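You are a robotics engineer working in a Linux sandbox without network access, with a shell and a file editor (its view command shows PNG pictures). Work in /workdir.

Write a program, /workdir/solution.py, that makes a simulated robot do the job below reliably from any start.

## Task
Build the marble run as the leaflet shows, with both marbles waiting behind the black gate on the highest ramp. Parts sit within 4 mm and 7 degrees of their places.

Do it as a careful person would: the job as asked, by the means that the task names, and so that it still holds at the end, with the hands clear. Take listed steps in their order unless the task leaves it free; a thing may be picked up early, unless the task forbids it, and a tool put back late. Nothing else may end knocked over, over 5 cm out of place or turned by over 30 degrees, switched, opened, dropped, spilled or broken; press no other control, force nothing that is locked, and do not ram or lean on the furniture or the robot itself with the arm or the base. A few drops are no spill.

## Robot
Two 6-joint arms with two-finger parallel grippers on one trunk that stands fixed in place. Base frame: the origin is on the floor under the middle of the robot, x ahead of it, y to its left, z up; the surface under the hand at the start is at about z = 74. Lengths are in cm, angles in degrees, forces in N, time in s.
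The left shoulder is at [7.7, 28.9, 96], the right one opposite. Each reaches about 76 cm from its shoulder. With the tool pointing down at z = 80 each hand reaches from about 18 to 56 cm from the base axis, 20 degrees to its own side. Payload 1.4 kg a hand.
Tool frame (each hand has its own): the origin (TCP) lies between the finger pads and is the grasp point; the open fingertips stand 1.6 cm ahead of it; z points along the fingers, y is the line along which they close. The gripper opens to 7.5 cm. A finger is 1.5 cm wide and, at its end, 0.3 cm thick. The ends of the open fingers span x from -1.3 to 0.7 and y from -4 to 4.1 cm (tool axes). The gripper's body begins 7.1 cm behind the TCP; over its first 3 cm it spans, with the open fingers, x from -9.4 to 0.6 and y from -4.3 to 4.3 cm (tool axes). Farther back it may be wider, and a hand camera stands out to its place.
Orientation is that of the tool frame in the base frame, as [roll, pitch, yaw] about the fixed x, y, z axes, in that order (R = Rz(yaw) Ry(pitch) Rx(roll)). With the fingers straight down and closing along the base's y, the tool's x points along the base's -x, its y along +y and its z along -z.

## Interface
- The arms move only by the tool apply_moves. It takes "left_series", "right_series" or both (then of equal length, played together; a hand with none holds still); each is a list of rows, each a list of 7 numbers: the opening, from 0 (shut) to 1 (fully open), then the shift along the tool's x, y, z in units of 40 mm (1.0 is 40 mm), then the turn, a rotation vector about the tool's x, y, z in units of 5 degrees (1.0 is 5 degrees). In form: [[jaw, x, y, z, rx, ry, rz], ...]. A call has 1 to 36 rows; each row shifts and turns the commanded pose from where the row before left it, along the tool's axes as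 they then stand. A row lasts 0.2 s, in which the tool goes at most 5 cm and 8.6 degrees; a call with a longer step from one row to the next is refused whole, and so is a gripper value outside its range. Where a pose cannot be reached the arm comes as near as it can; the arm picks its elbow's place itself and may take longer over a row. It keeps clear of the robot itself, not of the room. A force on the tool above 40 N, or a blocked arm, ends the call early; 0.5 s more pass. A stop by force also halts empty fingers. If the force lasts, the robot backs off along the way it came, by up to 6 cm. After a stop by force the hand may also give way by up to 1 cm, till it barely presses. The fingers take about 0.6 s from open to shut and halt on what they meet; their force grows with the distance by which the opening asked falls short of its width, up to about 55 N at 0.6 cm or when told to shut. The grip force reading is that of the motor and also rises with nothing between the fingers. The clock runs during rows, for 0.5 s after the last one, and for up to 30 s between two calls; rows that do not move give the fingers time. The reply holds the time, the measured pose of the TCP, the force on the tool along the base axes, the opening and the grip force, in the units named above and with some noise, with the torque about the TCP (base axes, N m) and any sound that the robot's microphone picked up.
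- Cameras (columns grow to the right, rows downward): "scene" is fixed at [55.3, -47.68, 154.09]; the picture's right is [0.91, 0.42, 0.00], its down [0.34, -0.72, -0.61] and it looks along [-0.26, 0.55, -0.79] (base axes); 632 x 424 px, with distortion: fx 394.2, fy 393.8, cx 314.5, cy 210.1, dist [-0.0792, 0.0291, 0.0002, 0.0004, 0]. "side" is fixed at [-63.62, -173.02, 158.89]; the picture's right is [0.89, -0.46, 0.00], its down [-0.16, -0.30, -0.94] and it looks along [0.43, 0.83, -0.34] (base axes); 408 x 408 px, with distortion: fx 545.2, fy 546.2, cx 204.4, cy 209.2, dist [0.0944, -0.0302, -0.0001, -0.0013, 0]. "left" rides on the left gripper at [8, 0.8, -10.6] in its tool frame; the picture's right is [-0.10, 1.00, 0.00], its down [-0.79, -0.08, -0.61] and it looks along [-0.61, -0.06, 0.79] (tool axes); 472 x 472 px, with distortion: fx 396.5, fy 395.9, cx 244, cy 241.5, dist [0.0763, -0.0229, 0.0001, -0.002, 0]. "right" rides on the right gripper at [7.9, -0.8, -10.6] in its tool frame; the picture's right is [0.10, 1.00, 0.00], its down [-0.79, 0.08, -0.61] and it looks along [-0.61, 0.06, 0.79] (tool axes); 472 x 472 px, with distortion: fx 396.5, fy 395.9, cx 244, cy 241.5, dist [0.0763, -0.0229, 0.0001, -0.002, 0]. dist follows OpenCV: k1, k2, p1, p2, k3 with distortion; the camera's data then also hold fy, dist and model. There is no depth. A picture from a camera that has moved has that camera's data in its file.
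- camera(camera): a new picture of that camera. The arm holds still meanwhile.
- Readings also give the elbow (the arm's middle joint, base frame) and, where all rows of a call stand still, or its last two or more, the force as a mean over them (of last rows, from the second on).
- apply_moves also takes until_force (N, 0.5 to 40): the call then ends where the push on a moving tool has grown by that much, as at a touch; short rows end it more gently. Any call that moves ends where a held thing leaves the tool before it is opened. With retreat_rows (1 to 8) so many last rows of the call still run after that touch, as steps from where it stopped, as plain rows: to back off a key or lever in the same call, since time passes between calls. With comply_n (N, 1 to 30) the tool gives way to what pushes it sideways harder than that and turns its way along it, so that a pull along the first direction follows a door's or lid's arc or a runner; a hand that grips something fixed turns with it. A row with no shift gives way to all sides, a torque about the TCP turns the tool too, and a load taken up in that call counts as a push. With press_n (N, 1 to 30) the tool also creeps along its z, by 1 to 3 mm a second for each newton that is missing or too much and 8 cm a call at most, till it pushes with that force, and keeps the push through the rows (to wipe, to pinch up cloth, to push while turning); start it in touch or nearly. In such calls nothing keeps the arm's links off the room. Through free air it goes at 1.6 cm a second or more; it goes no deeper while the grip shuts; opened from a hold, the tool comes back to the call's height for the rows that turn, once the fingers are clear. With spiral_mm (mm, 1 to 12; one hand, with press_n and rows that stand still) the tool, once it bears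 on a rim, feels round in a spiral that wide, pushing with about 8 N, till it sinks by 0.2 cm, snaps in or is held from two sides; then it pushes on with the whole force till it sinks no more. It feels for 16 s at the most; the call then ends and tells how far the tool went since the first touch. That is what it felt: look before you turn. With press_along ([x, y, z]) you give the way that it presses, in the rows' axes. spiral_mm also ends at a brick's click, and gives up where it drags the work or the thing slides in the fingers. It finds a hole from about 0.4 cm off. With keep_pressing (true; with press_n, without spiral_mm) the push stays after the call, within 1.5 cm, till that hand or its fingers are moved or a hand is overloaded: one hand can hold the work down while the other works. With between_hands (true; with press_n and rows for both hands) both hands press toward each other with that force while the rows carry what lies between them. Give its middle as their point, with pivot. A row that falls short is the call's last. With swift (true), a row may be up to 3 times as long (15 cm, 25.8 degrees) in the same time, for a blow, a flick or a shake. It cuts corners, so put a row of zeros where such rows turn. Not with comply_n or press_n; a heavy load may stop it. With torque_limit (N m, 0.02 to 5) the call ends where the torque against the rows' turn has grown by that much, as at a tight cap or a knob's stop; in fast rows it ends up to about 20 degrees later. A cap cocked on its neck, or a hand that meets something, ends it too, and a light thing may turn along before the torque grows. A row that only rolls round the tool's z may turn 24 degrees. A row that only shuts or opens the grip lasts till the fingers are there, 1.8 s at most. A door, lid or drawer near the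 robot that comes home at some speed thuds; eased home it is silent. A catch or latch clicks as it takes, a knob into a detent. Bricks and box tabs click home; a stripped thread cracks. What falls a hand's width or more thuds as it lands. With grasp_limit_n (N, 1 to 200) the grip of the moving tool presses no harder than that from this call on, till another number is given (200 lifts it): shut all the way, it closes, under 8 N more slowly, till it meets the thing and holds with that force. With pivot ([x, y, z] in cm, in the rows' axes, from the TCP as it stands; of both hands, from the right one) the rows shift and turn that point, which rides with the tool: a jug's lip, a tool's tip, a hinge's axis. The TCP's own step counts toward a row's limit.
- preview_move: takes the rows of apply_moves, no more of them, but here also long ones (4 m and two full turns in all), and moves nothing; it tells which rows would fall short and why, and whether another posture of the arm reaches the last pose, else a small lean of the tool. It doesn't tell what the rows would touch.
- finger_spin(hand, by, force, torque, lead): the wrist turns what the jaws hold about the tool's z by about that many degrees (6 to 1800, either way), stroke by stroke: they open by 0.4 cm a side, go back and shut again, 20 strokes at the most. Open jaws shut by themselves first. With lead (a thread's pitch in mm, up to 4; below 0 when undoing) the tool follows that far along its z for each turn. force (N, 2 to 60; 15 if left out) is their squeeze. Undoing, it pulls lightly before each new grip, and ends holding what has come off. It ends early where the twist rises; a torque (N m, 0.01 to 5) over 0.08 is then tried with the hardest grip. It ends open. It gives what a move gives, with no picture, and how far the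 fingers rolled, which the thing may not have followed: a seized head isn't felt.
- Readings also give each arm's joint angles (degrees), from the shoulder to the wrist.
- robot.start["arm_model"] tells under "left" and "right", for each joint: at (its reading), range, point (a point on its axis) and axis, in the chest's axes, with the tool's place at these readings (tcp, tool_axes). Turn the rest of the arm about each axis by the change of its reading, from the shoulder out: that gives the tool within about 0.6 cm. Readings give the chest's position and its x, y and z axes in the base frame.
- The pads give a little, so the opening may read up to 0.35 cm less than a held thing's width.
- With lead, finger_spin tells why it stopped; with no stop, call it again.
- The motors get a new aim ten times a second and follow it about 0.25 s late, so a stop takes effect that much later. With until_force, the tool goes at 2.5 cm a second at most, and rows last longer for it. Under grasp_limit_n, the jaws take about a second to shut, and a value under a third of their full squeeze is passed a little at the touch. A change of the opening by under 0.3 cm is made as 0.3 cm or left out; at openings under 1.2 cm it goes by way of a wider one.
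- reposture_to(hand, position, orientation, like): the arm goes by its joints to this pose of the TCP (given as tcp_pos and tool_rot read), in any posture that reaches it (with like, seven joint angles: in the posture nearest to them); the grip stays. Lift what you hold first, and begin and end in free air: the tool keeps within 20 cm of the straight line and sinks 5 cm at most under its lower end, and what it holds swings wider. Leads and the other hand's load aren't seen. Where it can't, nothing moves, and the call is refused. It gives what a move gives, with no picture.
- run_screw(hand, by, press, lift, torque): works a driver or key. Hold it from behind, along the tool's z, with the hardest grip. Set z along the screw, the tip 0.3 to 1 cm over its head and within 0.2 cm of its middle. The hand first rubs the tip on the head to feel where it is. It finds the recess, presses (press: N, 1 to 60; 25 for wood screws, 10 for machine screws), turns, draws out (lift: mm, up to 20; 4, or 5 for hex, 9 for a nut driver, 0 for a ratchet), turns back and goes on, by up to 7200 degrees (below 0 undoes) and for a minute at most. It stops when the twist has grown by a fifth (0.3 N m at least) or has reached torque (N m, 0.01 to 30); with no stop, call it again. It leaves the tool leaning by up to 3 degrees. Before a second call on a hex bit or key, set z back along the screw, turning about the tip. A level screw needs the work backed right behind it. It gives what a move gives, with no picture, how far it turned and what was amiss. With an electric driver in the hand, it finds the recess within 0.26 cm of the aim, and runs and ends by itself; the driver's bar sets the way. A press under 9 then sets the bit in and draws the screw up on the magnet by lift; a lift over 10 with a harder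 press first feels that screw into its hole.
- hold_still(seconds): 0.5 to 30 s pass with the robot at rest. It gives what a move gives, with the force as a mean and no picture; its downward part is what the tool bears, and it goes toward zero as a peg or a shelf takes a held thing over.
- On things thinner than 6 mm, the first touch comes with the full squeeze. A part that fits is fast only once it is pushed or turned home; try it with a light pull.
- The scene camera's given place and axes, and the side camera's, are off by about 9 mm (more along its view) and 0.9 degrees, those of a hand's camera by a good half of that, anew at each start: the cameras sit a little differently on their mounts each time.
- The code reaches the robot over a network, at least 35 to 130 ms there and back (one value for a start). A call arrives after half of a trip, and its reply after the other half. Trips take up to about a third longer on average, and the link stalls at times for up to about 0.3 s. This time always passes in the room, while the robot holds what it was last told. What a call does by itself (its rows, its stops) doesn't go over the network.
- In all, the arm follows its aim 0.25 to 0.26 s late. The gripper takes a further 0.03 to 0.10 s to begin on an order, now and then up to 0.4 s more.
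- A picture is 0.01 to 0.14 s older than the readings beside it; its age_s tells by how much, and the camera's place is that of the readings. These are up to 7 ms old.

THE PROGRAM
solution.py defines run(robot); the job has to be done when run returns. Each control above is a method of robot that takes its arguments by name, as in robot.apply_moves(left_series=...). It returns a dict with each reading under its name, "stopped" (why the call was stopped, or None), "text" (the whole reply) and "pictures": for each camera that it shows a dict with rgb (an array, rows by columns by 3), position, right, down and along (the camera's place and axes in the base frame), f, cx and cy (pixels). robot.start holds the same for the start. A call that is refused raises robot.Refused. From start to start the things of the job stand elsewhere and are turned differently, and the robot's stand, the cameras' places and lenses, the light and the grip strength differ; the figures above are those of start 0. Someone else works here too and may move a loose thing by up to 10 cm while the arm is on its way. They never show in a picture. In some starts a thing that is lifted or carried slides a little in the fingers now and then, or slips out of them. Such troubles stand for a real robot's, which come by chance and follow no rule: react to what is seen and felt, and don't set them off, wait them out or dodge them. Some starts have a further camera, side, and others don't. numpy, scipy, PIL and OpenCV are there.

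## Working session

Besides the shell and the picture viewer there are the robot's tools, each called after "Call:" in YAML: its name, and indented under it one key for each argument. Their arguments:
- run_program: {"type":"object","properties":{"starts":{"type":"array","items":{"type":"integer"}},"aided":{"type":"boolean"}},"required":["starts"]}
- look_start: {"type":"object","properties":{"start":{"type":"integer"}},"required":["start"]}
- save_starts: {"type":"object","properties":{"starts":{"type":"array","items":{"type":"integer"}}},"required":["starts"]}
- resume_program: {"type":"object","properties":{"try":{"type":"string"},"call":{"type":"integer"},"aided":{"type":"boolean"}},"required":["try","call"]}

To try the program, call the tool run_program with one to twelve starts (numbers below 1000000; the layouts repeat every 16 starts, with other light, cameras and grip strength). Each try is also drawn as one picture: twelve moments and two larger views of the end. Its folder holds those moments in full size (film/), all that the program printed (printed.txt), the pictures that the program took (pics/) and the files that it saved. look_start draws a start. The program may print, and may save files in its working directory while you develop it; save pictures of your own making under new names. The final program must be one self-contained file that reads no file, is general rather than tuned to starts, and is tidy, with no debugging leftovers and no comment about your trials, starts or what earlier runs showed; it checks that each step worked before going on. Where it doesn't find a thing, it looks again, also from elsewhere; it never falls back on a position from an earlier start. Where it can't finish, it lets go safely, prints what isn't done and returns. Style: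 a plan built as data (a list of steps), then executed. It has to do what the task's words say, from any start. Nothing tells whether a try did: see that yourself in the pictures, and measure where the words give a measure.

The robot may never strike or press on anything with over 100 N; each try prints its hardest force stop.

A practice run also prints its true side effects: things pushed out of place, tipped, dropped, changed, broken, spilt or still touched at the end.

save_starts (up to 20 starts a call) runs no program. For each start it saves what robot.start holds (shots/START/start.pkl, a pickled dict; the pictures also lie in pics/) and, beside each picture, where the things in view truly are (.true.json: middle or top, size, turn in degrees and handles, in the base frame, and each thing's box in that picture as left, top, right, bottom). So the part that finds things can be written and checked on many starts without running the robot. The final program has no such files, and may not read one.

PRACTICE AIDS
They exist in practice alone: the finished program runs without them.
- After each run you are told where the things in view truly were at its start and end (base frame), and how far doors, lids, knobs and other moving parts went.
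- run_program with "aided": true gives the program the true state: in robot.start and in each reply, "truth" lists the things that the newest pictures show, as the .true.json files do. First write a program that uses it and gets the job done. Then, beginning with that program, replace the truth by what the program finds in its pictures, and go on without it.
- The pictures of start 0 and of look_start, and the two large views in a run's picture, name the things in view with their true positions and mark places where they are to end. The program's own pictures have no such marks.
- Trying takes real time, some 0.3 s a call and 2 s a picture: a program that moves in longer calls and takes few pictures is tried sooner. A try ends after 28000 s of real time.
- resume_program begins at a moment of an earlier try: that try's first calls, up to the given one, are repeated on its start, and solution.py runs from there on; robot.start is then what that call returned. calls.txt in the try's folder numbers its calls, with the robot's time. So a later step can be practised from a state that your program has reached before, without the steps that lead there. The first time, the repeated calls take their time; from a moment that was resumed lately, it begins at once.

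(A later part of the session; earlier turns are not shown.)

```bash
cd /workdir && cat src/f_world.py
```

```text
# ---------------------------------------------------------------- what stands where

FIXTURES = {'base': (26, 64, -18, 18), 'post board': (24, 58, -46, -12),    # where to look for them
            'ramp board': (24, 58, 10, 46), 'leaflet': (48, 86, -25, 25)}
PARTS = {**{colour + ' post': 1 for colour in POSTS}, 'cup': 1, 'marble': 2, 'gate': 1, 'ramp': 4}
TABLE_AREA = (12, 76, -56, 56)
ROOM = block((-20, 84), (-56, 50), (0, 150))        # beyond this there may be walls
TOUR = [(x, y) for y in (-28, 28, 0, -44, 44) for x in (30, 46, 62)]
STAND = [block((-10, 15.5), (-44, 44), (80.5, 87.5)), block((-7, 1), (-4, 4), (81, 170))]
GUARDED = [(STAND[0], 1.9),         # how far the robot itself keeps its hands off its platform and shoulders
           *((Solid(np.r_[circle(7, 87, 8, (6, y)), circle(7, 98, 8, (6, y))]), 1.3) for y in (-30, 30))]
GOOD_MATCH = collections.defaultdict(lambda: 0.45, {'ramp': 0.56, 'leaflet': 0.25, 'base': 0.4,
                                                    'post board': 0.3, 'ramp board': 0.3})

EXPECTED = 0.75             # the share of a good match that will do for a thing where it should be

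Freedom = collections.namedtuple('Freedom', 'things frame spread')


class Thing:
    """A part or fixture; local is its pose on its carrier (an arm or the base) or in the room."""

    def __init__(self, name, kind, place):
        self.name, self.kind, self.local, self.carrier = name, kind, place, None
        self.doubt = 1.2            # how far off its pose may be, in cm

    @property
    def pose(self):
        return self.carrier.pose @ self.local if self.carrier else self.local

    @pose.setter
    def pose(self, place):
        self.local = inverse(self.carrier.pose) @ place if self.carrier else place

    @property
    def centre(self):
        return apply(self.pose, self.kind.middle)

    def pass_to(self, carrier):
        place, self.carrier = self.pose, carrier
        self.pose = place

    def relabel(self, same):
        """Describe the part by another of the poses in which it looks the same."""
        self.local = self.local @ same
        if isinstance(self.carrier, Arm):
            self.carrier.grasp = self.carrier.grasp._replace(tool=inverse(same) @ self.carrier.grasp.tool)

    def sliding(self, reach, height=0.25, tilt=0.6):
        """The freedom to lie some cm elsewhere on the same surface."""
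        yaw = min(np.degrees(reach / self.kind.radius) * 0.7, 12)
        height = min(height, 0.07 * self.kind.radius) if self.name == 'marble' else height
        return Freedom([self], pose(self.centre), (reach, reach, height, tilt, tilt, yaw))


class World:
    """The robot's picture of the table, and the ways to bring it up to date."""

    def __init__(self, robot):
        self.robot, self.kinds = robot, make_kinds()
        self.arms = [Arm(robot, name) for name in ('right', 'left')]
        self.things, self.mirages, self.last_seen = [], [], {}
        self.woods = collections.defaultdict(lambda: [(1.26, 1.0, 0.64)])     # as each camera shows it

    def named(self, name):
        return [thing for thing in self.things if thing.name == name]

    def carried(self, carrier):
        return [thing for thing in self.things if thing.carrier is carrier]

    def other(self, arm):
        return self.arms[arm is self.arms[0]]

    def missing(self, name):
        return PARTS.get(name, 1) - len(self.named(name))

    # -- room to move

    def distances(self, points, radii, skip):
        """For each set of balls, the least distance to the table and the things on it."""
        out = (points[..., 2] - TABLE - radii).min(axis=1)
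        low, high = points.min(axis=1), points.max(axis=1)
        for thing in self.things:
            if thing not in skip:
                place = thing.pose
                corners = apply(place, thing.kind.box.corners)
                apart = np.maximum(low - corners.max(axis=0), corners.min(axis=0) - high).max(axis=1)
                near = apart < np.minimum(out, 6) + radii.max()
                if near.any():
                    gaps = thing.kind.distance(apply(inverse(place), points[near]), radii)
                    out[near] = np.minimum(out[near], gaps.min(axis=1) - max(thing.doubt - 0.5, 0))
        return np.minimum(out, 6)

    def clearance(self, arm, qs, opening, skip=(), load=(), partner=None):
        """The least distance from the arm, in each posture, to anything else.

        load are dots on what it carries; partner is the other arm's posture, if that counts.
        """
        balls, (dots, radii) = arm.balls(qs), hand_dots(opening)
        as_read = apply(arm.chain.tool(qs), dots)
        gaps = [solid.distance(as_read).min(axis=1) - guard for solid, guard in GUARDED]
        dots = apply(arm.tool(qs), np.r_[dots, np.reshape(load, (-1, 3))])
        radii = np.r_[radii, np.zeros(len(load))]
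        skip = [*skip, *self.carried(arm)]
        gaps += [self.distances(dots, radii, skip), self.distances(balls, BALL_RADII, skip)]
        points = np.concatenate([dots[:, ::3], balls], axis=1)
        radii = np.r_[radii[::3], BALL_RADII]
        gaps += [(solid.distance(points) - radii).min(axis=1) for solid in STAND]
        gaps += [(-ROOM.distance(points) - radii).min(axis=1)]
        if partner is not None:
            other = self.other(arm)
            local = apply(inverse(other.tool(partner)), points)
            gaps += [(solid.distance(local) - radii).min(axis=1)
                     for solid in hand_shape(other.width, False).solids]
            gaps += [(np.linalg.norm(points - ball, axis=2) - radii - radius).min(axis=1)
                     for ball, radius in zip(other.balls(partner), BALL_RADII)]
        return np.min(gaps, axis=0)

    def screened(self, eyes, point, skip):
        """For each camera place, how much of a point's surroundings other things hide from it."""
        spots = point + circle(1.5, 0, 4)
        hidden = np.zeros((len(spots), len(eyes)), bool)
        for thing in self.things:
            if thing not in skip and np.linalg.norm(thing.centre - point) < thing.kind.radius + 15:
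                back = inverse(thing.pose)
                hidden |= [thing.kind.hider.hides(spot, apply(back, eyes)) for spot in apply(back, spots)]
        return hidden.mean(axis=0)

    # -- pictures

    def look(self, arm=None):
        """A new picture from an arm's hand, or else from the scene camera."""
        name = arm.name if arm else 'scene'
        picture = Picture(self.robot.camera(camera=name)['pictures'][name], np.median(self.woods[arm], axis=0))
        picture.arm = arm
        if arm:
            picture.eye = arm.pose @ arm.mount
            picture.blank(hand_shape(arm.width, True).solids, arm.pose)
        picture.hiders = [(hand_shape(a.width, a is arm), a.pose) for a in self.arms]
        picture.hiders += [(a.shape(), np.eye(4)) for a in self.arms if a is not arm]
        if not arm:
            self.realign(picture)
        return picture

    def learn_colours(self, picture, base):
        """Note the colour in which a camera shows the base, which has the given pose."""
        spots = apply(base, list(itertools.product(range(-9, 10), range(-9, 10), [0])))
        rgb = picture.sample(picture.project(spots)[None], picture.raw)[0][picture.shows(spots)]
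        colours = rgb[(rgb.sum(axis=1) > 150) & (rgb.max(axis=1) < 250)]
        colours = colours / colours[:, 1:2]
        colours = colours[np.abs(colours - WOOD).max(axis=1) < 0.22]
        if len(colours) > 50:
            self.woods[picture.arm] += [np.median(colours, axis=0)] * 2
            picture.balance(np.median(self.woods[picture.arm], axis=0))

    def realign(self, picture):
        """Correct the scene camera's pose by the things whose poses are well known."""
        known = [thing for thing in self.things if thing.doubt < 0.5 and thing.name != 'ramp']
        if known:
            fit = self.refit(picture, Freedom(known, picture.eye, (0.9, 0.9, 1.3, 0.9, 0.9, 0.9)), tries=4000)
            picture.eye = known[0].pose @ inverse(fit.poses[known[0]]) @ picture.eye

    def hiders(self, picture, thing):
        """What may stand between the camera and a thing, with its pose to the camera."""
        eye, to_camera = picture.eye[:3, 3], inverse(picture.eye)
        ray = thing.centre - eye
        found = list(picture.hiders)
        for other in self.things:
            share = np.clip((other.centre - eye) @ ray / (ray @ ray), 0, 1)
            aside = np.linalg.norm(eye + share * ray - other.centre)
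            if other is not thing and aside < other.kind.radius + thing.kind.radius:
                found.append((other.kind.hider, other.pose))
        return [(shape, to_camera @ place) for shape, place in found]

    def refit(self, picture, *freedoms, tries=600):
        """Fit things to a picture within some freedoms; the result's poses are not yet taken over."""
        starts = {thing: thing.pose for freedom in freedoms for thing in freedom.things}
        to_camera = inverse(picture.eye)

        def poses(x):
            now = dict(starts)
            for (things, frame, _), six in zip(freedoms, x.reshape(-1, 6)):
                move = frame @ nudge(six) @ inverse(frame)
                now.update({thing: move @ now[thing] for thing in things})
            return now

        fit = Fit([(picture, thing.kind.shape, self.hiders(picture, thing)) for thing in starts],
                  lambda x: [to_camera @ place for place in poses(x).values()],
                  np.concatenate([freedom.spread for freedom in freedoms]), tries)
        fit.poses = poses(fit.x)
        return fit

    @staticmethod
    def enough(picture, name):
        """The match above which a thing counts as seen; the scene camera's edges are softer."""
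        return GOOD_MATCH[name] * (1.0 if picture.arm else 0.6)

    def confirm(self, picture, thing, reach):
        """Bring a loose thing's pose up to date. None if the picture shows too little of it."""
        before = thing.pose
        thing.pose = thing.kind.levelled(before)
        fit = self.refit(picture, thing.sliding(reach, *(() if picture.arm else (0.02, 0.02))))
        good = fit.match > self.enough(picture, thing.name)
        if fit.share < (0.25 if good else 0.5) or fit.count < 12:
            good = None
        thing.pose = fit.poses[thing] if good else before
        if good and picture.arm:
            thing.doubt = 0.3
        return good

    def register(self, picture, board):
        """Bring a board up to date, and shift what stands on it along."""
        group = [thing for thing in self.things if thing is board or self.under(thing) is board]
        fit = self.refit(picture, Freedom(group, pose(board.centre), (0.5, 0.5, 0.4, 0.8, 0.8, 1)))
        if fit.match > 0.45 and fit.count > 100:
            for thing in group:
                thing.pose = fit.poses[thing]
        return fit

    def at_home(self, picture, thing):
        """Whether a part is seen in the holder that it is near; its pose is then taken from there."""
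        board, homes = HOMES.get(thing.name, ('', []))
        before = thing.pose
        for board, home, same in itertools.product(self.named(board), homes, thing.kind.same):
            thing.pose = board.pose @ home @ same
            distance, angle = gap(thing.pose, before)
            if distance < 1.2 and angle < 15:
                fit = self.refit(picture, Freedom([thing], pose(thing.centre), (0.1, 0.1, 0.06, 1.5, 1.5, 1.5)))
                if fit.match > EXPECTED * GOOD_MATCH[thing.name] + 0.1 * (thing.name == 'ramp'):
                    thing.pose, thing.doubt = fit.poses[thing], 0.3
                    return True
        thing.pose = before
        return False

    def review(self, picture, things):
        """Check the loose ones of these things against a picture; forget parts that are gone."""
        for thing in things:
            if not thing.carrier and thing.name != 'base' and picture.shows(thing.centre):
                found = self.confirm(picture, thing, max(thing.doubt, 0.4))
                if found is False and thing.name in PARTS and not self.confirm(picture, thing, 1.5):
                    self.forget(thing)

    def forget(self, thing):
        self.things.remove(thing)
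        if thing.doubt > 0.5:
            self.mirages.append(thing)
        else:
            self.last_seen[thing.name] = np.r_[thing.centre[:2], BOARD]

    # -- finding things

    def ground(self, point):
        """The fixture under a point, if any, and the height of the surface there."""
        for thing in self.things:
            if thing.name in FIXTURES and thing.name != 'leaflet':
                local = apply(inverse(thing.pose), point) * (1, 1, 0) - 0.1 * EZ
                if thing.kind.solids[0].distance(local) < 0:
                    return thing, DECK if thing.name == 'base' else BOARD
        return None, TABLE

    def under(self, thing):
        """The fixture on which a loose part lies."""
        return self.ground(thing.centre)[0] if thing.name in PARTS and not thing.carrier else None

    def settle(self):
        """Lay the boards level again, with what is on them, and let nothing sink into its ground."""
        for board in (*self.named('post board'), *self.named('ramp board')):
            move = flat(*board.pose[:2, 3], BOARD, yaw_of(board.pose)) @ inverse(board.pose)
            for thing in [board, *(thing for thing in self.things if self.under(thing) is board)]:
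                thing.pose = move @ thing.pose
        for thing in self.things:
            if thing.name in PARTS and not thing.carrier:
                lowest = apply(thing.pose, thing.kind.corners)[:, 2].min()
                thing.pose = raised(thing.pose, max(self.ground(thing.centre)[1] - lowest, 0))

    def guesses(self, picture, name, rest):
        """The likeliest poses in a picture for a thing that lies in a certain way."""
        kind, eye = self.kinds[name], picture.eye[:3, 3]
        distance = (eye[2] - BOARD) / max(-picture.eye[2, 2], 0.5)
        shrink = max(1, round(picture.focal[0] / distance * kind.step / 1.1) / 2)
        if shrink not in picture.sweeps:
            picture.sweeps[shrink] = Sweep(picture, shrink)
        yaws, level = kind.yaws(rest), TABLE if name in FIXTURES else BOARD
        if name in FIXTURES and name != 'base':
            yaws = yaws[np.abs(wrap(yaws + 90)) < 40]
        found = picture.sweeps[shrink].best(kind.shape, raised(rest, level), yaws,
                                            FIXTURES.get(name, TABLE_AREA), kind.step, 14)
        for _, place in found:
            ray = apply(place, kind.middle) - eye
            for height in (DECK, BOARD, TABLE)[2 * (name in FIXTURES):]:
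                moved = pose(ray * (height - level) / ray[2]) @ place
                if self.ground(apply(moved, kind.middle))[1] >= height:
                    break
            yield moved

    def find_base(self, picture, rough):
        """The base's fit to a hand camera's picture whose own pose is only roughly known."""
        base, = self.named('base')
        place, spread = base.pose, rough * np.array([0.7, 0.7, 0.5, 1.2, 1.2, 1.2])
        best = self.refit(picture, Freedom([base], pose(place[:3, 3]), spread), tries=3000)
        if best.match < 0.6:
            for base.pose in itertools.islice(self.guesses(picture, 'base', base.kind.rests[0]), 6):
                fit = self.refit(picture, Freedom([base], pose(base.pose[:3, 3]), spread), tries=1500)
                best = max(best, fit, key=lambda fit: fit.score)
            base.pose = place
        return best if best.match > GOOD_MATCH['base'] and best.count > 120 else None

    def crowded(self, thing):
        """Whether a newly seen thing would take up the room of a known one."""
        for other in self.things:
            if (thing.name in PARTS) == (other.name in PARTS) or other.name == 'leaflet':
                for a, b in ((thing, other), (other, thing)):
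                    dots = apply(inverse(a.pose) @ b.pose, np.r_[b.kind.dots, [b.kind.middle]])
                    body = a.kind.hull if a.name == b.name else a.kind
                    if body.distance(dots).min() < -0.7 * max(a.doubt, b.doubt):
                        return True
        return any(thing.name == other.name and np.linalg.norm(thing.centre - other.centre) < 1.5
                   for other in self.mirages)

    def adopt(self, picture, name, places, expected=False):
        """Take the best-fitting of these poses for missing things of a kind."""
        found = []
        for place in places:
            thing = Thing(name, self.kinds[name], place)
            if picture.shows(thing.centre) and not self.crowded(thing):
                freedom = thing.sliding(max(0.6, thing.kind.step), *(() if picture.arm else (0.02, 0.02)))
                fit = self.refit(picture, freedom, tries=300)
                least = self.enough(picture, name) * (EXPECTED if expected and name != 'ramp' else 1)
                if fit.match > least and fit.share > 0.45 and fit.count > 20 and (expected or fit.breadth > 1):
                    thing.pose, thing.doubt = fit.poses[thing], 0.5 if picture.arm else 1.2
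                    found.append(((fit.match - 0.12) * fit.share, thing))
        for _, thing in sorted(found, key=lambda item: -item[0]):
            if self.missing(name) and not self.crowded(thing):
                self.things.append(thing)

    def hints(self, picture, name, fallen):
        """The few places in a picture that look most like a missing part."""
        rests, found = self.kinds[name].rests, []
        for rest in rests[1:] if fallen else rests[:1]:
            for place in self.guesses(picture, name, rest):
                thing = Thing(name, self.kinds[name], place)
                if not self.crowded(thing):
                    fit = self.refit(picture, thing.sliding(0.6, 0.02, 0.02), tries=300)
                    found.append(((fit.match - 0.12) * fit.share, thing.centre))
        places = []
        for score, place in sorted(found, key=lambda item: -item[0]):
            if score > 0.1 and all(np.linalg.norm(place - other) > 8 for other in places):
                places.append(place)
        return places[:2]

    def discover(self, picture, names, fallen=False):
        """Search a picture for missing things: at home on their boards, upright, or any way up."""
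        for name in names:
            board, homes = HOMES.get(name, ('', []))
            for board in self.named(board) if self.missing(name) else ():
                self.adopt(picture, name, [board.pose @ home for home in homes], True)
            rests = self.kinds[name].rests
            if self.missing(name):
                places = [place for rest in (rests if fallen else rests[:1])
                          for place in self.guesses(picture, name, rest)]
                self.adopt(picture, name, places)
```

```bash
cd /workdir && cat src/e_arm.py; cat lg st; cat extra.py
```

```text
# ---------------------------------------------------------------- one arm

class Trouble(Exception):
    """Something did not go as it should; the step is looked at afresh."""


SAG = np.array([0, 0.02, 0.11, 0.2, 1.1, 0])              # degrees for each N m of weight
FRICTION = np.array([[0.5, 0.44, 0.35, 0.88, 0.78, 0.82],   # degrees of aim that it swallows,
                     [0, 0.12, 0.17, 0.15, 0.2, 0]])       # and more for each N m
PULSE_GAIN = np.array([0.45, 0.9, 0.7, 0.55, 0.5, 0.5])
LEAST_STEP = np.array([0.25, 0.2, 0.25, 0.03, 0.03, 0.06])
NIMBLE = np.array([0.12, 0.12, 0.12, 0.6, 0.6, 1.5])        # how gladly a joint is used to trim
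ERROR_SPREAD = np.array([[2.0] * 6,                             # joint offsets
                         [1e-3, 0.15, 0.2, 0.4, 0.8, 0.5],      # bending for each N m
                         [1.2, 1.2, 0.7, 0.5, 0.5, 0.5],        # pose of the arm's foot
                         [0.2, 0.2, 0.2, 1.0, 1.0, 1.0]]).ravel()   # pose of the hand
BALL_RADII = np.array([5.0, 5.0, 6.0, 5.0, 4.5, 4.5, 5.0, 5.0, 4.5, 4.5])


class Arm:
    """An arm with soft, sticky joints whose readings are off by errors that can be calibrated.

    q is the joints' reading, aim what they were last told, and pose the tool's true pose.
    """

    def __init__(self, robot, name):
        start = robot.start
        self.robot, self.name = robot, name
        self.chain = Chain(start['arm_model'][name], start['chest position'])
        self.slack, self.stiction = np.ones((2, 2, 6))  # learnt factors on friction, down and up
        self.set_errors(np.zeros(len(ERROR_SPREAD)))
        self.read(start)
        self.mount = inverse(self.chain.tool(self.q)) @ Picture(start['pictures'][name]).eye
        self.opening, self.calibrated, self.grasp = self.width, False, None
        self.resync()

    def set_errors(self, errors):
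        self.errors = errors
        self.offsets, self.bending, foot, hand = errors.reshape(4, 6)
        self.foot, self.hand = swung(np.eye(4), foot, self.chain.foot), nudge(hand)

    def true_angles(self, q):
        q = q + self.offsets
        return q + self.bending * self.chain.torques(q)

    def tool(self, q):
        return self.foot @ self.chain.tool(self.true_angles(q)) @ self.hand

    @property
    def pose(self):
        return self.tool(self.q)

    def joints_for(self, tool):
        """Readings at which the tool truly has these poses, and their room to the limits."""
        angles, room = self.chain.solve(inverse(self.foot) @ tool @ inverse(self.hand))
        q = angles - self.offsets - self.bending * self.chain.torques(angles)
        return q, np.where(room > -6, self.chain.room(q), room)

    def centred(self, held):
        """A held part's pose in the hand, put straight between the pads."""
        return nudge(six_of(held @ self.grasp.tool) * (1, 0, 1, 0, 1, 0)) @ inverse(self.grasp.tool)

    def balls(self, q):
        """Centres of balls that cover the arm from the shoulder to the hand."""
        points, pins, tool = self.chain.links(self.true_angles(q))
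        shoulder, elbow, wrist, pivot = np.moveaxis(points, -2, 0)
        centres = [shoulder + (elbow - shoulder) * k for k in (0.4, 0.7, 1)]
        centres += [elbow + (wrist - elbow) * k for k in (0.25, 0.5, 0.75, 1)]
        centres += [pivot, pivot - 5 * self.chain.hand * pins[..., 4, :], pivot + 5 * tool[..., :3, 2]]
        return apply(self.foot, np.stack(centres, axis=-2))

    def shape(self):
        """The arm's links as they hide things from a camera."""
        shape, balls = Shape(), np.r_[[self.chain.foot - 8 * EZ], self.balls(self.q)]
        corners = 3.8 * np.r_[np.eye(3), -np.eye(3), unit(list(itertools.product((-1, 1), repeat=3)))]
        shape.solids = [Solid(np.r_[balls[a] + corners, balls[b] + corners])
                        for a, b in ((0, 3), (3, 7), (7, 10), (8, 9))]
        return shape

    def calibrate(self, sights, base, doubt):
        """Fit the errors to sights of the base: (reading, its pose to the camera, covariance).

        The base may stand about doubt cm off the given pose; its fitted pose is returned.
        """
        qs, seens, covers = map(np.array, zip(*sights))
        whiten = inverse(np.linalg.cholesky(covers + np.diag([0.08] * 3 + [0.13] * 3) ** 2))
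        centre = pose(base[:3, 3])

        def placed(z):
            return swung(base, doubt * np.r_[z[:2], 0, 0, 0, z[2]], base[:3, 3])

        def misses(z):
            self.set_errors(z[3:] * ERROR_SPREAD)
            off = inverse(centre) @ self.tool(qs) @ self.mount @ seens @ inverse(placed(z)) @ centre
            return np.r_[(whiten @ six_of(off)[..., None]).ravel(), z]

        z = np.zeros(3 + len(ERROR_SPREAD))
        for _ in range(4):
            now = misses(z)
            slopes = np.array([misses(z + step) - now for step in 1e-3 * np.eye(len(z))]).T * 1e3
            z = z - np.linalg.lstsq(slopes, now, rcond=None)[0]
        self.misfit = np.linalg.norm(misses(z)[:-len(z)].reshape(-1, 6), axis=1)
        return placed(z)

    def read(self, reply):
        """Take in a reply; the tool's place refines the coarser joint readings."""
        q = np.array(reply[self.name + '_joint angles'])[JOINTS]
        place = self.chain.tool(q)[:3, 3]
        slopes = self.chain.slopes(q, place)[:3]
        off = np.array(reply[self.name + '_tcp_pos']) - place
        self.q = q + slopes.T @ np.linalg.solve(slopes @ slopes.T + 0.1 * np.eye(3), off)
        self.width = reply[self.name + '_grip_width']

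    def resync(self):
        """Make the command known again, by telling the arm to be where it is."""
        self.aim = self.q.copy()
        tool = self.chain.tool(self.q)
        try:
            self.read(self.robot.reposture_to(
                hand=self.name, position=tool[:3, 3].tolist(), like=np.insert(self.q, 2, 0).tolist(),
                orientation=Rotation.from_matrix(tool[:3, :3]).as_euler('xyz', degrees=True).tolist()))
        except self.robot.Refused:
            pass

    def send(self, aims, **options):
        """Play joint aims, one to a row."""
        path = [self.aim]
        for aim in np.clip(aims, self.chain.limits[0] + 0.2, self.chain.limits[1] - 0.2):
            distance, angle = gap(*self.chain.tool(np.array([path[-1], aim])))
            path += list(np.linspace(path[-1], aim, int(max(distance / 4.6, angle / 8)) + 2)[1:])
        tools = self.chain.tool(np.array(path))
        steps = six_of(inverse(tools[:-1]) @ tools[1:]) / (4, 4, 4, 5, 5, 5)
        rows = np.c_[np.full(len(steps), min(self.opening / 7.5, 1)), steps]
        for some in np.array_split(rows, math.ceil(len(rows) / 36)):
            reply = self.robot.apply_moves(**{self.name + '_series': some.tolist()}, **options)
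            self.read(reply)
            if reply['stopped'] or 'out of reach' in reply['text']:
                self.resync()
                raise Trouble(f"the {self.name} arm was stopped: {reply['stopped'] or 'out of reach'}")
        self.aim = path[-1]

    def lengths(self, path):
        """How long each step of a joint path is, in cm or the like."""
        tools = self.chain.tool(path)
        steps = six_of(inverse(tools[:-1]) @ tools[1:])
        return np.max([np.linalg.norm(steps[:, :3], axis=1), np.linalg.norm(steps[:, 3:], axis=1) / 1.9,
                       np.abs(np.diff(path, axis=0)).max(axis=1) / 2], axis=0)

    def lead(self, q, way=0, factors=np.ones((2, 6))):
        """The aim that holds the joints at q, or just makes them move on up or down."""
        torques = self.chain.torques(q)
        friction = (FRICTION[0] + FRICTION[1] * np.abs(torques)) * np.where(way > 0, *factors[::-1])
        return q - SAG * torques + way * friction

    @staticmethod
    def learn(factors, way, short):
        """Correct the factors on friction by how far the joints fell short."""
        for j in np.flatnonzero(way):
            side = int(way[j] > 0)
            factors[side, j] = np.clip(factors[side, j] + np.clip(short[j], -0.2, 0.2), 0.4, 1.9)

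    def follow(self, path, pace, free=True):
        """Go along a joint path at some cm a row, each joint led by the width of its friction."""
        times = np.r_[0, np.cumsum(self.lengths(path) / pace + 1e-6)]
        ticks = np.linspace(0, times[-1], math.ceil(times[-1]) + 1)
        qs = np.array([np.interp(ticks, times, joint) for joint in path.T]).T
        qs = np.r_[qs[:1], qs[:1], qs, qs[-1:], qs[-1:]]
        qs = (qs[:-2] + 2 * qs[1:-1] + qs[2:]) / 4
        way, aims, moving = np.zeros(6), [], np.ptp(path, axis=0) > 0.12
        for before, q in zip(qs, qs[1:]):
            way = np.where(np.abs(q - before) > 0.004, np.sign(q - before), way)
            aims.append(self.lead(q, way, self.slack))
        self.send(np.where(moving, aims + aims[-1:] * 2 + [self.lead(path[-1])], self.aim))
        if free and np.abs(path[-1] - self.q).max() > 1.5:
            self.resync()
        elif free:
            way *= np.abs(path[-1] - path[0]) > 2
            self.learn(self.slack, way, 0.2 * (path[-1] - self.q) * way)

    def line(self, goal):
        """The joint path on which the tool goes straight to a pose."""
        now = self.pose
        step = six_of(inverse(now) @ goal)
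        count = math.ceil(max(np.linalg.norm(step[:3]), np.linalg.norm(step[3:]) / 2)) + 2
        path, room = self.joints_for(np.array([now @ nudge(step * k) for k in np.linspace(0, 1, count)]))
        if room[1:].min() < min(0.5, room[0]):
            raise Trouble(f'the {self.name} arm cannot reach that far')
        return np.r_[[self.q], path[1:]]

    def slide(self, goal, pace=0.8, free=True):
        self.follow(self.line(goal), pace, free)

    def pulse(self, step):
        """Move joints by fractions of a degree, with a short push beyond their friction."""
        way, before = np.sign(step), self.q
        push = self.lead(before, way, self.stiction) + step / PULSE_GAIN
        self.send(np.where(way, [self.lead(before), push, push, self.lead(before + step)], self.aim))
        self.learn(self.stiction, way, 0.4 * (before + step - self.q) * way / PULSE_GAIN)

    def miss(self, goal, point, sinking):
        """What is left to go for a point on the hand, and how the joints act on that.

        If the shoulder is yet to sink to the goal's height, it is what will be left then.
        """
        now = self.pose
        at = apply(now, point)
        left = np.r_[apply(goal, point) - at, turn_of(goal[:3, :3] @ now[:3, :3].T)]
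        slopes = self.chain.slopes(self.true_angles(self.q), apply(inverse(self.foot), at))
        if sinking:
            across = np.eye(6) - np.outer(slopes[:, 1] / slopes[2, 1], np.eye(6)[2])
            return across @ left, across @ slopes
        return left, slopes

    def trim(self, goal, point, near, straight, sinking=False):
        """One pulse that brings a point on the hand toward a goal. True if none is needed.

        near is the miss (cm) that is put up with along each axis, straight that in degrees.
        """
        scale = np.r_[np.ones(3) * near, [straight] * 3]
        left, slopes = self.miss(goal, point, sinking)
        left, slopes = left / scale, slopes / scale[:, None]
        if np.linalg.norm(left.reshape(2, 3), axis=1).max() < 1:
            return True
        for _ in range(2):
            step = np.linalg.solve(slopes.T @ slopes + np.diag(0.12 / NIMBLE ** 2), slopes.T @ left)
            slopes = slopes * (np.abs(step) > LEAST_STEP)
        step[np.abs(step) < LEAST_STEP] = 0
        if step.any():
            self.pulse(step / max(1, np.abs(step).max() / 1.5))
        return not step.any()

    def sink(self, point, drop):
        """Lower a point on the hand by the shoulder alone, so that no other joint jerks."""
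        _, slopes = self.miss(self.pose, point, False)
        self.follow(np.array([self.q, self.q - np.eye(6)[1] * drop / slopes[2, 1]]), 0.15, free=False)

    def relax(self):
        """Stop pushing on whatever the hand has met."""
        self.send([self.lead(self.q)] * 2)

    def grip(self, opening, force=200):
        self.opening = opening
        self.send([self.aim] * 3, grasp_limit_n=force)
#!/bin/bash
# lg RUN[_startN] [from-pattern] [-v]
f=$(ls -d /workdir/runs/$1* | head -1)/log.txt
sed -n "/${2:-WORK}/,\$p" $f | grep -v "^  \|Traceback" | { if [ "$3" = -v ]; then cat; else grep -v "\]   \. "; fi; } | sed 's/np.float64//g; s/  */ /g; s/\[ /[/g; s/ \]/]/g; s/\([ [-]\)0\./\1./g; s/ base \[[0-9., -]*\][-0-9]*$//' | cut -c1-200
#!/usr/bin/env python3
"""st RUN: final accuracy per start from the run's last truth, and trouble counts"""
import sys,glob,re,collections
for d in sorted(glob.glob(f'/workdir/runs/{sys.argv[1]}*'),key=lambda d:int(d.split('start')[-1])):
    try: L=open(d+'/log.txt').read().split('\n')
    except OSError: print(d,'no log'); continue
    step=None; press=collections.Counter(); passes=0
    for l in L:
        if ' WORK ' in l: step=l.split('WORK ')[1]
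        if 'lined up' in l: press[step]+=1
    print(d.split('/')[-1],'tries:',*[f"{k.replace('ramp on the ','r-').replace(' post','')}:{v}" for k,v in press.items() if v>1],'| troubles',sum('TROUBLE' in l for l in L),'stops',sum('STOP' in l for l in L),'forget',sum('forget' in l for l in L),L[-2][:40])
def F(arm): return np.array(DEV['reply'][arm.name + '_wrist_force'])
def tr(name, near):
    T = [t for t in DEV['truth'] if name.split()[-1] in t['name'].split() and name.split()[0] in t['name'] and 'board' not in t['name'] and (name != 'marble' or 'glass' in t['name'])]
    return min(T, key=lambda t: np.linalg.norm(near - t['centre']), default=None)
def rel(thing):
    b = tr('base', thing.centre); t = tr(thing.name, thing.centre)
    if not b or not t: return ''
    B = flat(*b['centre'][:2], DECK, b['yaw']); mine = apply(inverse(DEV['world'].named('base')[0].pose), thing.centre); true = apply(inverse(B), t['centre'])
    DEV['base'] = b
    return f"TRUE {true} yaw {wrap(t['yaw'] - b['yaw']):.0f} tilt {t['tilt']} err {mine - true} base {b['centre'][:2]}{b['yaw']:.0f}"
def lastfit(p, k=-1): f = DEV['shots'][p]['fits'][k]; return '%.2f/%d' % (f['match'], f['count'])
spy(Builder, 'work', None, lambda b, s: note('WORK', s.label))
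spy(Planner, 'route', lambda p, r, t, *a: note('route', t.name, t.centre, r and [f"{v} {h.arm.name} {h.cost:.1f} {h.grasp.tool[:3, 3].round(1)} {h.grasp.tool[:3, 2].round(1)}" for v, h, o in r]))
def _keep(tag): return lambda b, f, *a: DEV.__setitem__(tag, f)
spy(Builder, 'sight_build', _keep('fb')); 
spy(Builder, 'sight_held', _keep('fh'))
def _sh(b, f, p, t, *a):
    if not DEV.get('placing'): note('  held by', p.arm.name, '%.2f/%d' % (f.match, f.count), f.x)
spy(Builder, 'sight_held', _sh); spy(Builder, 'sight_offered', _sh)
def _ps(s, r, *a):
    DEV['placing'] = False; h, b = DEV['fh'], DEV['fb']
    note('  . see h %.2f' % s.height, 'miss', s.arm.miss(s.goal(s.step.depth), s.foot, True)[0][[0, 1, 3, 4, 5]], 'held %.2f/%d' % (h.match, h.count), h.x[[0, 2, 4]], *(['build %.2f/%d' % (b.match, b.count), b.x[:3]] if b else ['NO BUILD']))
spy(Placing, 'sight', _ps, lambda s, *a: DEV.__setitem__('placing', True))
spy(Placing, 'line_up', lambda s, r, *a: note('  lined up h %.2f' % s.height, s.arm.miss(s.goal(s.step.depth), s.foot, True)[0][[0, 1, 3, 4, 5]], 'bias', s.bias, rel(s.thing)))
spy(Placing, 'press', lambda s, r, h: note('  pressed to %.2f: h %.2f' % (h, s.height), 'F', F(s.arm), 'slid', DEV['fh'].x[[0, 2, 4]], rel(s.thing)))
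spy(Builder, 'sight_loose', lambda b, f, p, t: note('  loose', t.name, t.centre, lastfit(p.n), DEV['shots'][p.n]['fits'][-1]['x']))
spy(World, 'register', lambda w, f, p, t: note('  . board', '%.2f/%d' % (f.match, f.count), f.x))
spy(Arm, 'grip', lambda a, r, o, *f: note('  grip', a.name, o, a.width))
spy(Arm, 'follow', lambda a, r, p, *x, **k: np.abs(a.q - p[-1]).max() > 0.6 and note('  . follow', a.name, a.q - p[-1]))
def _p0(a, s): DEV['q0'] = a.q; DEV['k0'] = np.where(s > 0, *a.stiction[::-1])
spy(Arm, 'pulse', lambda a, r, s: note('  . pulse', s, '->', a.q - DEV['q0'], 'K', DEV['k0'][s != 0]), _p0)
def _s0(a, aims, **k): DEV['s0'] = (a.name, a.q, a.aim, np.array(aims))
spy(Arm, 'send', lambda a, r, aims, **k: DEV.setdefault('sends', []).append((*DEV['s0'], a.q, F(a), DEV['calls'])), _s0)
_ti = Trouble.__init__
def _trouble(s, *a): _ti(s, *a); note('TROUBLE', *a)
Trouble.__init__ = _trouble

def _vd(b, r, p, s):
    F_ = DEV['shots'][p.n]['fits']; t = b.built[s.label]
    note('  CHECK', s.label, r[0], *['%.2f/%d/%.1f' % (f['match'], f['count'], f['share']) for f in F_[-3:]], '' if r[1] is None else six_of(inverse(t.pose) @ r[1]), rel(t))
spy(Builder, 'verdict', _vd)
spy(World, 'learn_colours', lambda w, r, p, b: note('  . wood', np.median(w.woods[p.arm], axis=0)))
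```

```bash
cd /workdir && ./lg 031_start13 "WORK gate" | head -60; cat view.py | head -50
```

```text
[344c 120p 107s] WORK gate
[344c 120p 108s] route gate [36.29 -41.47 76.76] ['take right 1.1 [-.6 . 4.] [.5 . -.9]', 'put right 2.7 [-.6 . 4.] [.5 . -.9]']
[347c 121p 108s] loose gate [35.92 -41.57 76.81] .82/88 [-.01 -.01 -. -.81 .37 .03]
[349c 122p 108s] loose gate [35.93 -41.45 76.85] .84/93 [-.01 -.01 -.03 -.26 .29 -.33]
[352c 122p 108s] grip right 0 2.96
[353c 122p 108s] grip right 6.0 5.97
[354c 122p 108s] TROUBLE the gate was not gripped as meant
[354c 122p 108s] WORK gate
[354c 122p 109s] route gate [35.93 -41.45 76.76] ['take right 1.1 [-.6 . 4.] [.5 . -.9]', 'put right 2.7 [-.6 . 4.] [.5 . -.9]']
[356c 123p 109s] loose gate [35.95 -41.51 76.81] .82/96 [-.01 -.02 -. -.65 .51 -.01]
[358c 124p 110s] loose gate [35.9 -41.49 76.85] .84/93 [-.01 -.01 -.02 -.22 .33 -.42]
[361c 124p 110s] grip right 0 2.94
[362c 124p 110s] grip right 6.0 6.04
[363c 124p 110s] TROUBLE the gate was not gripped as meant
[363c 124p 110s] WORK gate
[363c 124p 111s] route gate [35.9 -41.5 76.76] ['take right 1.4 [. .4 3.4] [. -.5 -.9]', 'put right 1.6 [. .4 3.4] [. -.5 -.9]']
[365c 125p 111s] loose gate [36.11 -41.35 76.89] .60/92 [.02 .02 .01 1.09 .28 -.14]
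[367c 126p 111s] loose gate [36.15 -41.27 76.87] .63/92 [.02 . .01 .12 .2 .26]
[370c 126p 111s] grip right 0 .32
[372c 127p 112s] held by right .68/44 [.05 .06 -.23 -.37 -.45 -.15]
[372c 127p 112s] WORK gate
[372c 127p 112s] route gate [37.68 -40.93 81.57] ['put right 3.2 [-.1 1.7 3.4] [-. -.4 -.9]']
[389c 135p 116s] lined up h 1.70 [-.03 .02 -.52 -.04 -.08] bias [. . .] TRUE [-1.77 4.74 19.1] yaw 1 tilt 4 err [.01 1.32 -.76]
[393c 136p 117s] pressed to .27: h .95 F [.3 . -.3] slid [-. -.07 -.84] TRUE [-2.08 5.13 18.1] yaw 1 tilt 5 err [-.1 1.22 -.53]
[396c 137p 117s] pressed to -.40: h .90 F [1.2 .9 .] slid [. . -.] TRUE [-2.39 5.32 18.1] yaw 0 tilt 4 err [-.03 1.11 -.59]
[399c 138p 118s] pressed to -.90: h .90 F [-3.8 -2.3 -1.5] slid [. . -.] TRUE [-2.59 5.41 18.] yaw -1 tilt 4 err [.05 1.04 -.47]
[411c 144p 121s] lined up h 2.13 [.02 .03 .54 .12 -.21] bias [-.1 . .] TRUE [-1.77 4.84 19.4] yaw 0 tilt 4 err [-.03 .97 -.57]
[415c 145p 122s] pressed to .27: h 1.10 F [-1.9 -2.5 -2.2] slid [-.09 -.09 -1.31] TRUE [-2.08 5.03 18.1] yaw 0 tilt 4 err [-.04 1.02 -.35]
[438c 156p 127s] lined up h 1.96 [-.01 .07 .52 -.02 -.1] bias [.1 . -.] TRUE [-1.78 5.14 19.] yaw 1 tilt 4 err [. .98 -.37]
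[442c 157p 128s] pressed to .27: h 1.40 F [-3.3 -3.5 -2.9] slid [-.17 -.13 -1.3] TRUE [-2.09 5.33 18.2] yaw 1 tilt 4 err [-.04 1.05 -.2]
[452c 162p 130s] lined up h 1.97 [-.01 . .61 .62 .24] bias [-.2 -.01 .] TRUE [-1.87 4.94 18.8] yaw 0 tilt 4 err [.05 .89 -.18]
[456c 163p 131s] pressed to .27: h 1.47 F [-2.6 -3.1 -2.] slid [-.14 -.13 -.06] TRUE [-2.49 5.42 18.1] yaw 0 tilt 5 err [.05 .79 .11]
[470c 170p 135s] lined up h 2.02 [.02 .03 -.13 -1.11 .07] bias [.2 . -.] TRUE [-1.79 5.54 18.6] yaw 0 tilt 5 err [.01 .59 .15]
[474c 171p 135s] pressed to .27: h 1.63 F [-2.7 -2. -1.3] slid [. . .] TRUE [-2.21 5.93 18.2] yaw 0 tilt 7 err [.04 .53 .1]
[494c 181p 140s] lined up h 2.09 [.02 .02 .25 -.04 -.12] bias [. . -.] TRUE [-1.79 5.44 18.8] yaw 0 tilt 7 err [. .56 -.08]
[498c 182p 141s] pressed to .27: h 1.60 F [-.6 -.9 -.2] slid [. . .] TRUE [-2.52 6.22 18.2] yaw 0 tilt 8 err [.1 .25 .11]
[502c 184p 142s] lined up h 2.09 [-.01 .02 .01 -.93 -.16] bias [-.3 -.01 .] TRUE [-1.78 5.24 18.6] yaw 0 tilt 7 err [.03 .45 .19]
[506c 185p 142s] pressed to .27: h 1.83 F [. -1.4 -1.3] slid [. . .] TRUE [-2.3 5.62 18.2] yaw 0 tilt 9 err [.11 .34 .24]
[520c 192p 146s] lined up h 1.95 [-.04 .01 .26 .18 .17] bias [.3 . -.] TRUE [-1.91 5.94 18.5] yaw -1 tilt 8 err [.1 .41 .1]
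[524c 193p 146s] pressed to .27: h 1.30 F [-2.3 -2.5 -1.5] slid [-.19 -.1 -.04] TRUE [-2.53 6.62 17.6] yaw -1 tilt 10 err [.15 -.26 .32]
[526c 194p 147s] TROUBLE the gate does not go in
[528c 194p 147s] grip right 0 .32
[528c 194p 147s] WORK gate
[528c 194p 147s] route gate [47.16 -2.05 97.66] ['put right 3.1 [-. .9 3.1] [. -.6 -.8]']
[536c 198p 149s] lined up h 1.98 [.02 -. -.05 .06 -.05] bias [. . .] TRUE [-1.9 5.74 18.5] yaw 0 tilt 9 err [.15 .18 .15]
[540c 199p 150s] pressed to .27: h 1.38 F [-4.8 -4.6 -3.5] slid [. . .] TRUE [-2.42 6.32 17.8] yaw 0 tilt 10 err [.2 .14 .26]
[546c 202p 151s] lined up h 1.89 [.02 -.02 -.21 -.16 .06] bias [-.1 -. .] TRUE [-1.9 5.64 18.4] yaw 0 tilt 8 err [.13 .27 .1]
[550c 203p 152s] pressed to .27: h 2.09 F [-3. -3.5 -3.] slid [. . .] TRUE [-2.73 6.51 18.6] yaw 0 tilt 11 err [.16 .22 .26]
[564c 210p 155s] lined up h 2.09 [-. .02 .56 .06 .37] bias [.1 . -.] TRUE [-1.8 5.84 18.6] yaw -1 tilt 9 err [.1 .18 .17]
[568c 211p 156s] pressed to .27: h 1.81 F [-3.9 -4.5 -2.3] slid [-.08 -.19 .15] TRUE [-1.91 5.94 17.1] yaw 0 tilt 9 err [.11 .82 1.37]
[591c 222p 162s] lined up h 2.61 [-. -.05 .81 -4.32 .74] bias [-.2 -. .] TRUE [-1.87 4.74 18.2] yaw 0 tilt 5 err [.07 1.23 1.]
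[595c 223p 162s] pressed to .27: h 2.73 F [-1.9 -2.7 -1.] slid [. . .] TRUE [-2.58 5.21 18.1] yaw 0 tilt 11 err [.18 .84 1.31]
[618c 234p 167s] lined up h 2.69 [-.02 . .25 -3.54 .49] bias [.2 .01 -.] TRUE [-1.67 4.84 18.2] yaw -1 tilt 8 err [.01 1.15 1.19]
[622c 235p 168s] pressed to .27: h 2.16 F [-3.5 -4.7 -2.7] slid [.22 -.08 .81] TRUE [-2.7 5.81 18.6] yaw 0 tilt 14 err [.06 .38 .26]
[636c 242p 171s] lined up h 2.12 [-.01 . .91 .06 .46] bias [. . -.] TRUE [-1.9 5.64 18.6] yaw 0 tilt 13 err [.12 .35 .21]
[640c 243p 172s] pressed to .27: h 1.31 F [-4. -4.5 -2.9] slid [-.28 -.17 -.94] TRUE [-2.1 5.73 17.4] yaw 0 tilt 13 err [.1 .39 .51]
[660c 253p 177s] lined up h 2.56 [-.02 -.03 .94 .42 .58] bias [-.3 -.01 .] TRUE [-1.89 5.44 18.8] yaw -1 tilt 13 err [.09 .29 .44]
[664c 254p 177s] pressed to .27: h 2.08 F [-4.2 -4.6 -2.9] slid [-. -. .] TRUE [-2.72 6.21 18.4] yaw 0 tilt 15 err [.04 .37 .37]
[678c 261p 181s] lined up h 2.28 [-.03 -.03 .77 -.19 .42] bias [.3 . -.] TRUE [-1.91 5.94 18.6] yaw 0 tilt 12 err [.09 .39 .36]
[682c 262p 181s] pressed to .27: h 1.74 F [-3.8 -5.5 -2.6] slid [. . .] TRUE [-2.43 6.52 18.] yaw 0 tilt 14 err [.11 .35 .38]
"""view.py RUN cols scale n[:fitindex,..|all|none][@x0,y0,x1,y1] ...   (hand pics rotated 180; crop after rotation)"""
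from dev import *
run=sorted(glob.glob(f'/workdir/runs/{sys.argv[1]}*'))[0]; D=pickle.load(open(run+'/dev.pkl','rb')); k=float(sys.argv[3]); ims=[]
for a in sys.argv[4:]:
    a,_,crop=a.partition('@'); n,_,sel=a.partition(':'); S=D['shots'][int(n)]
    im=cv2.imdecode(S['data']['rgb'],1); im=np.clip(255*(im/255)**0.8,0,255).astype(np.uint8); im=cv2.resize(im,None,fx=k,fy=k,interpolation=cv2.INTER_CUBIC); F=S['fits']
    if sel=='none': F=[]
    elif sel and sel!='all': F=[F[int(i)] for i in sel.split(',')]
    elif not sel:
        best={}
        for f in F:
            if all(f['known']): best[(tuple(f['names']),tuple(np.round(f['poses'][0][:2,3]/4)))]=f
            elif any(t[0]==f['names'][0] and np.linalg.norm(t[1][:3,3]-f['poses'][0][:3,3])<1e-6 for t in (D['shots'].get(int(n)+1) or {'things':D['end']})['things']): best[id(f)]=f
        F=list(best.values())
    for f in F:
        for u,h in zip(f['px'],f['hits'] if len(f['hits'])==len(f['px']) else np.zeros(len(f['px']))):
            x,y=np.rint((u+.5)*k-.5).astype(int); im[y:y+1+(k>2),x:x+1+(k>2)]=(0,255,0) if h>.4 else (255,0,255)
    if S['arm']: im=im[::-1,::-1]
    if crop: x0,y0,x1,y1=(int(int(v)*k) for v in crop.split(',')); im=im[y0:y1,x0:x1]
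    im=np.ascontiguousarray(im); cv2.putText(im,f"{n} {S['arm']}",(3,14),0,0.5,(255,255,0),1); ims.append(im)
    print(n,S['arm'],*[f"{'+'.join(x[:5] for x in f['names'])} {f['match']:.2f}/{f['count']}" for f in F][:14],sep='; ')
sheet(ims,int(sys.argv[2]))
```

```bash
cd /workdir && ./lg 031_start14 | head -30; cat replay.py
```

```text
[37c 14p 36s] WORK cup
[47c 18p 115s] route cup [42.06 -16.01 76.33] ['take left 2.1 [.4 . 2.1] [-.5 . -.9]', 'put left 2.1 [.4 . 2.1] [-.5 . -.9]']
[49c 19p 116s] loose cup [42.47 -16.31 76.61] .69/166 [-.03 .06 .02 -.94 -.18 -.]
[51c 20p 116s] loose cup [42.55 -16.26 76.7] .66/166 [-.01 .01 . -1.05 -.19 .]
[57c 20p 116s] grip left 0 5.81
[59c 21p 117s] held by left .59/148 [-.02 -.01 .03 .2 -.03 -.17]
[59c 21p 117s] WORK cup
[59c 21p 117s] route cup [42.64 -16.35 80.96] ['put left 1.4 [.5 -. 2.5] [-.5 -. -.9]']
[66c 24p 118s] lined up h .98 [-.02 .02 -.46 .05 -.09] bias [. . .] TRUE [6.14 6.63 2.4] yaw -25 tilt 0 err [.07 . -.02]
[70c 25p 118s] pressed to -.58: h -.01 F [-2.2 1.1 .4] slid [-. -. -.] TRUE [6.14 6.63 1.4] yaw -25 tilt 0 err [.11 -.03 -.01]
[71c 25p 118s] grip left 7.5 7.51
[73c 26p 119s] CHECK cup right .70/217/0.4 .72/155/0.9 .76/144/0.9 [.21 -.03 .03 .18 .13 -.] TRUE [6.14 6.63 1.4] yaw -25 tilt 0 err [-.14 -.03 .]
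[73c 26p 119s] WORK blue post
[73c 26p 120s] route blue post [48.8 -24.8 77.81] ['take right 1.3 [-.5 . 2.] [.6 . -.8]', 'put right 1.3 [-.5 . 2.] [.6 . -.8]']
[75c 26p 120s] resync left
[78c 27p 121s] loose blue post [48.23 -24.34 77.6] .83/93 [.14 -.04 .06 .13 .43 .14]
[81c 28p 121s] loose blue post [48.08 -24.21 77.71] .81/102 [-.01 -.03 .11 -.11 .06 .51]
[84c 28p 121s] grip right 0 1.9
[86c 29p 121s] held by right .73/99 [-.06 -.02 -.05 .22 -.66 -.08]
[86c 29p 121s] WORK blue post
[86c 29p 122s] route blue post [47.99 -24.33 81.96] ['put right 1.2 [-.4 . 2.] [.6 . -.8]']
[98c 34p 124s] lined up h 2.57 [.03 .02 -.4 -.71 .22] bias [. . .] TRUE [6.1 -.79 3.4] yaw -1 tilt 1 err [-.03 -.12 .07]
[102c 35p 124s] pressed to 1.10: h 1.04 F [.6 -.5 -1.3] slid [-. -. .] TRUE [6.08 -.93 1.9] yaw -1 tilt 1 err [-.05 -.07 .04]
[105c 36p 124s] pressed to -.40: h .05 F [-3.4 -1.9 -1.4] slid [-. -. .] TRUE [6.08 -.93 .9] yaw 0 tilt 1 err [-.05 -.1 .05]
[106c 36p 124s] grip right 5.6 5.61
[108c 37p 125s] CHECK blue post right .64/417/0.6 .75/93/0.7 .78/93/0.7 [.02 -.02 . .2 -.06 .65] TRUE [6. -.99 .9] yaw 0 tilt 0 err [-. -.01 .]
[108c 37p 125s] WORK ramp on the blue post
[108c 37p 127s] route ramp [66.65 40.38 75.69] ['take left .5 [-.2 . .2] [. . 1.]', 'pass right 5.0 [1.1 . 3.4] [.6 . -.8]', 'put right 1.9 [1.1 . 3.4] [.6 . -.8]']
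[109c 37p 127s] TROUBLE no free way for the left arm
[109c 37p 127s] WORK ramp on the blue post
from dev import *
load('a_geom','b_vision','c_parts','d_chain','e_arm','f_world','g_plan','h_job')
class Fake:
    class Refused(Exception): pass
    def __init__(s,start): s.start=start
    def reposture_to(s,**k): raise s.Refused
def dump(run): return pickle.load(open(sorted(glob.glob(f'/workdir/runs/{run}*'))[0]+'/dev.pkl','rb'))
def restore(b,S):
    w=b.world; w.things=[Thing(t['name'],w.kinds[t['name']],t['local']) for t in S['things']]
    for t,d in zip(w.things,S['things']):
        c=d['carrier']; vars(t).update(d); t.carrier=None if c is None else w.things[c] if isinstance(c,int) else w.arms[c=='left']
    for a,d in zip(w.arms,S['arms']): vars(a).update(d); a.grasp=a.grasp and Grasp(*a.grasp)
    for k,v in S.get('woods',{}).items(): w.woods[k and w.arms[k=='left']]=v
    b.checked=set(S.get('checked',S['built']))
    b.built={k:w.things[i] for k,i in S['built'].items()}
def state(run,k=-1,pic=None):
    """builder at k-th work() (or at picture pic, with that picture)"""
    D=dump(run) if isinstance(run,str) else run; b=Builder(Fake(D['start']))
    if pic is None: restore(b,D['states'][k]); return b
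    S=D['shots'][pic]; restore(b,S['state']); d=dict(S['data']); d['rgb']=cv2.imdecode(d['rgb'],1)
    b.world.robot.camera=lambda camera: {'pictures':{camera:d}}
    return b,b.world.look(S['arm'] and b.world.arms[S['arm']=='left'])
def nearest(w,arm,q,opening,load=(),skip=()):
    """what is closest, for one posture"""
    balls,(dots,radii)=arm.balls(q[None]),hand_dots(opening); dots=apply(arm.tool(q[None]),np.r_[dots,np.reshape(load,(-1,3))]); radii=np.r_[radii,np.zeros(len(load))]; out=[]
    for t in w.things:
        if t.carrier is not arm and t not in skip:
            o=[x for x in w.things if x is not t]; out+=[(round(w.distances(dots,radii,o)[0],1),t.name+' hand'),(round(w.distances(balls,BALL_RADII,o)[0],1),t.name+' arm')]
    out.append((round(float((dots[0,:,2]-radii).min()-TABLE),1),'table'))
    out.append((round(min((s.distance(np.r_[dots[0],balls[0]])-np.r_[radii,BALL_RADII]-.5).min() for s in STAND),1),'stand'))
    return [(float(a),b) for a,b in sorted(out)[:3]], round(float(w.clearance(arm,q[None],opening,skip,load,w.other(arm).q)[0]),1)
def why(b,arm,thing,site,top=4):
    w=b.world; place,rise,watch=site; rows=[]
    for away in (withdrawn,raised):
      for i,g in enumerate(thing.kind.grasps):
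        tools=place@np.array([s@g.tool for s in thing.kind.same])
        qs,room=arm.joints_for(np.stack([tools,away(tools,3),away(tools,LOOK_BACK),raised(tools,rise/2),raised(tools,rise)],axis=1))
        for k in range(len(tools)):
            if room[k].min()>-3:
                gaps=w.clearance(arm,qs[k],g.opening,[thing])
                rows.append((min(gaps.min()-0.2,(room[k].min()-2.5)/3),away.__name__,i,g.width,tools[k][:3,2].round(2),room[k].round(1),gaps.round(1),qs[k][gaps.argmin()],g.opening))
    rows.sort(key=lambda r:-r[0])
    for r in rows[:top]: print('    ',arm.name,*r[1:-2],nearest(w,arm,r[-2],r[-1],skip=[thing])[0][:2])
def site_of(b,step):
    seat=b.seat(step); return Site(seat, step.depth + 3, apply(seat, step.foot) + (step.depth + 0.3) * EZ)
def at_call(D,call): return state(D,k=max(i for i,s in enumerate(D['states']) if s['call']==call))
```

```bash
cd /workdir && python3 view.py 031_start13 3 1.4 126:all@100,120,400,420 127:0@100,120,400,420 127:-1@100,120,400,420 135:none@100,120,400,420 135@100,120,400,420 122:all@100,120,400,420; ./st 029; ./st 030; ./st 031; ./st 027; ./st 028
```

```text
126; right; marbl+post +gate 0.62/305; gate 0.63/92
127; right; gate 0.50/77
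127; right; gate 0.68/44
135; right
135; right; gate 0.70/57; base+blue +green+yello+red p+cup+ramp+ramp+ramp+ramp 0.71/639
122; right; marbl+post +gate 0.69/251; gate 0.84/93
029_start3 tries: | troubles 13 stops 0 forget 9 [404c 136p 135s] end, robot time 907.9
029_start8 tries: red:2 | troubles 0 stops 0 forget 0 [447c 160p 116s] end, robot time 941.0
029_start9 tries: gate:37 | troubles 9 stops 0 forget 1 [1007c 394p 208s] end, robot time 1770.8
029_start10 tries: r-yellow:6 | troubles 1 stops 0 forget 0 [563c 208p 136s] end, robot time 1109.9
030_start3 tries: | troubles 0 stops 0 forget 0 [544c 182p 73s] end, robot time 1205.9
031_start1 tries: | troubles 10 stops 0 forget 0 [110c 31p 166s] end, robot time 479.7
031_start6 tries: green:25 r-yellow:2 | troubles 4 stops 0 forget 1 [866c 324p 196s] end, robot time 1520.3
031_start11 tries: | troubles 10 stops 1 forget 10 [544c 204p 654s] end, robot time 1725.1
031_start13 tries: gate:56 | troubles 10 stops 1 forget 1 [1482c 606p 352s] end, robot time 2366.1
031_start14 tries: | troubles 9 stops 0 forget 0 [109c 37p 145s] end, robot time 341.9
031_start15 tries: red:2 gate:72 | troubles 10 stops 0 forget 1 [2082c 872p 484s] end, robot time 3178.4
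027_start1 tries: | troubles 0 stops 0 forget 0 [279c 0p 5s] end, robot time 5.3
028_start3 tries: | troubles 0 stops 0 forget 0 [21c 8p 13s] end, robot time 57.6
028_start8 tries: | troubles 0 stops 0 forget 0 [21c 8p 15s] end, robot time 65.3
028_start9 tries: | troubles 0 stops 0 forget 0 [22c 8p 17s] end, robot time 75.9
028_start10 tries: | troubles 0 stops 0 forget 0 [22c 8p 15s] end, robot time 62.7
```

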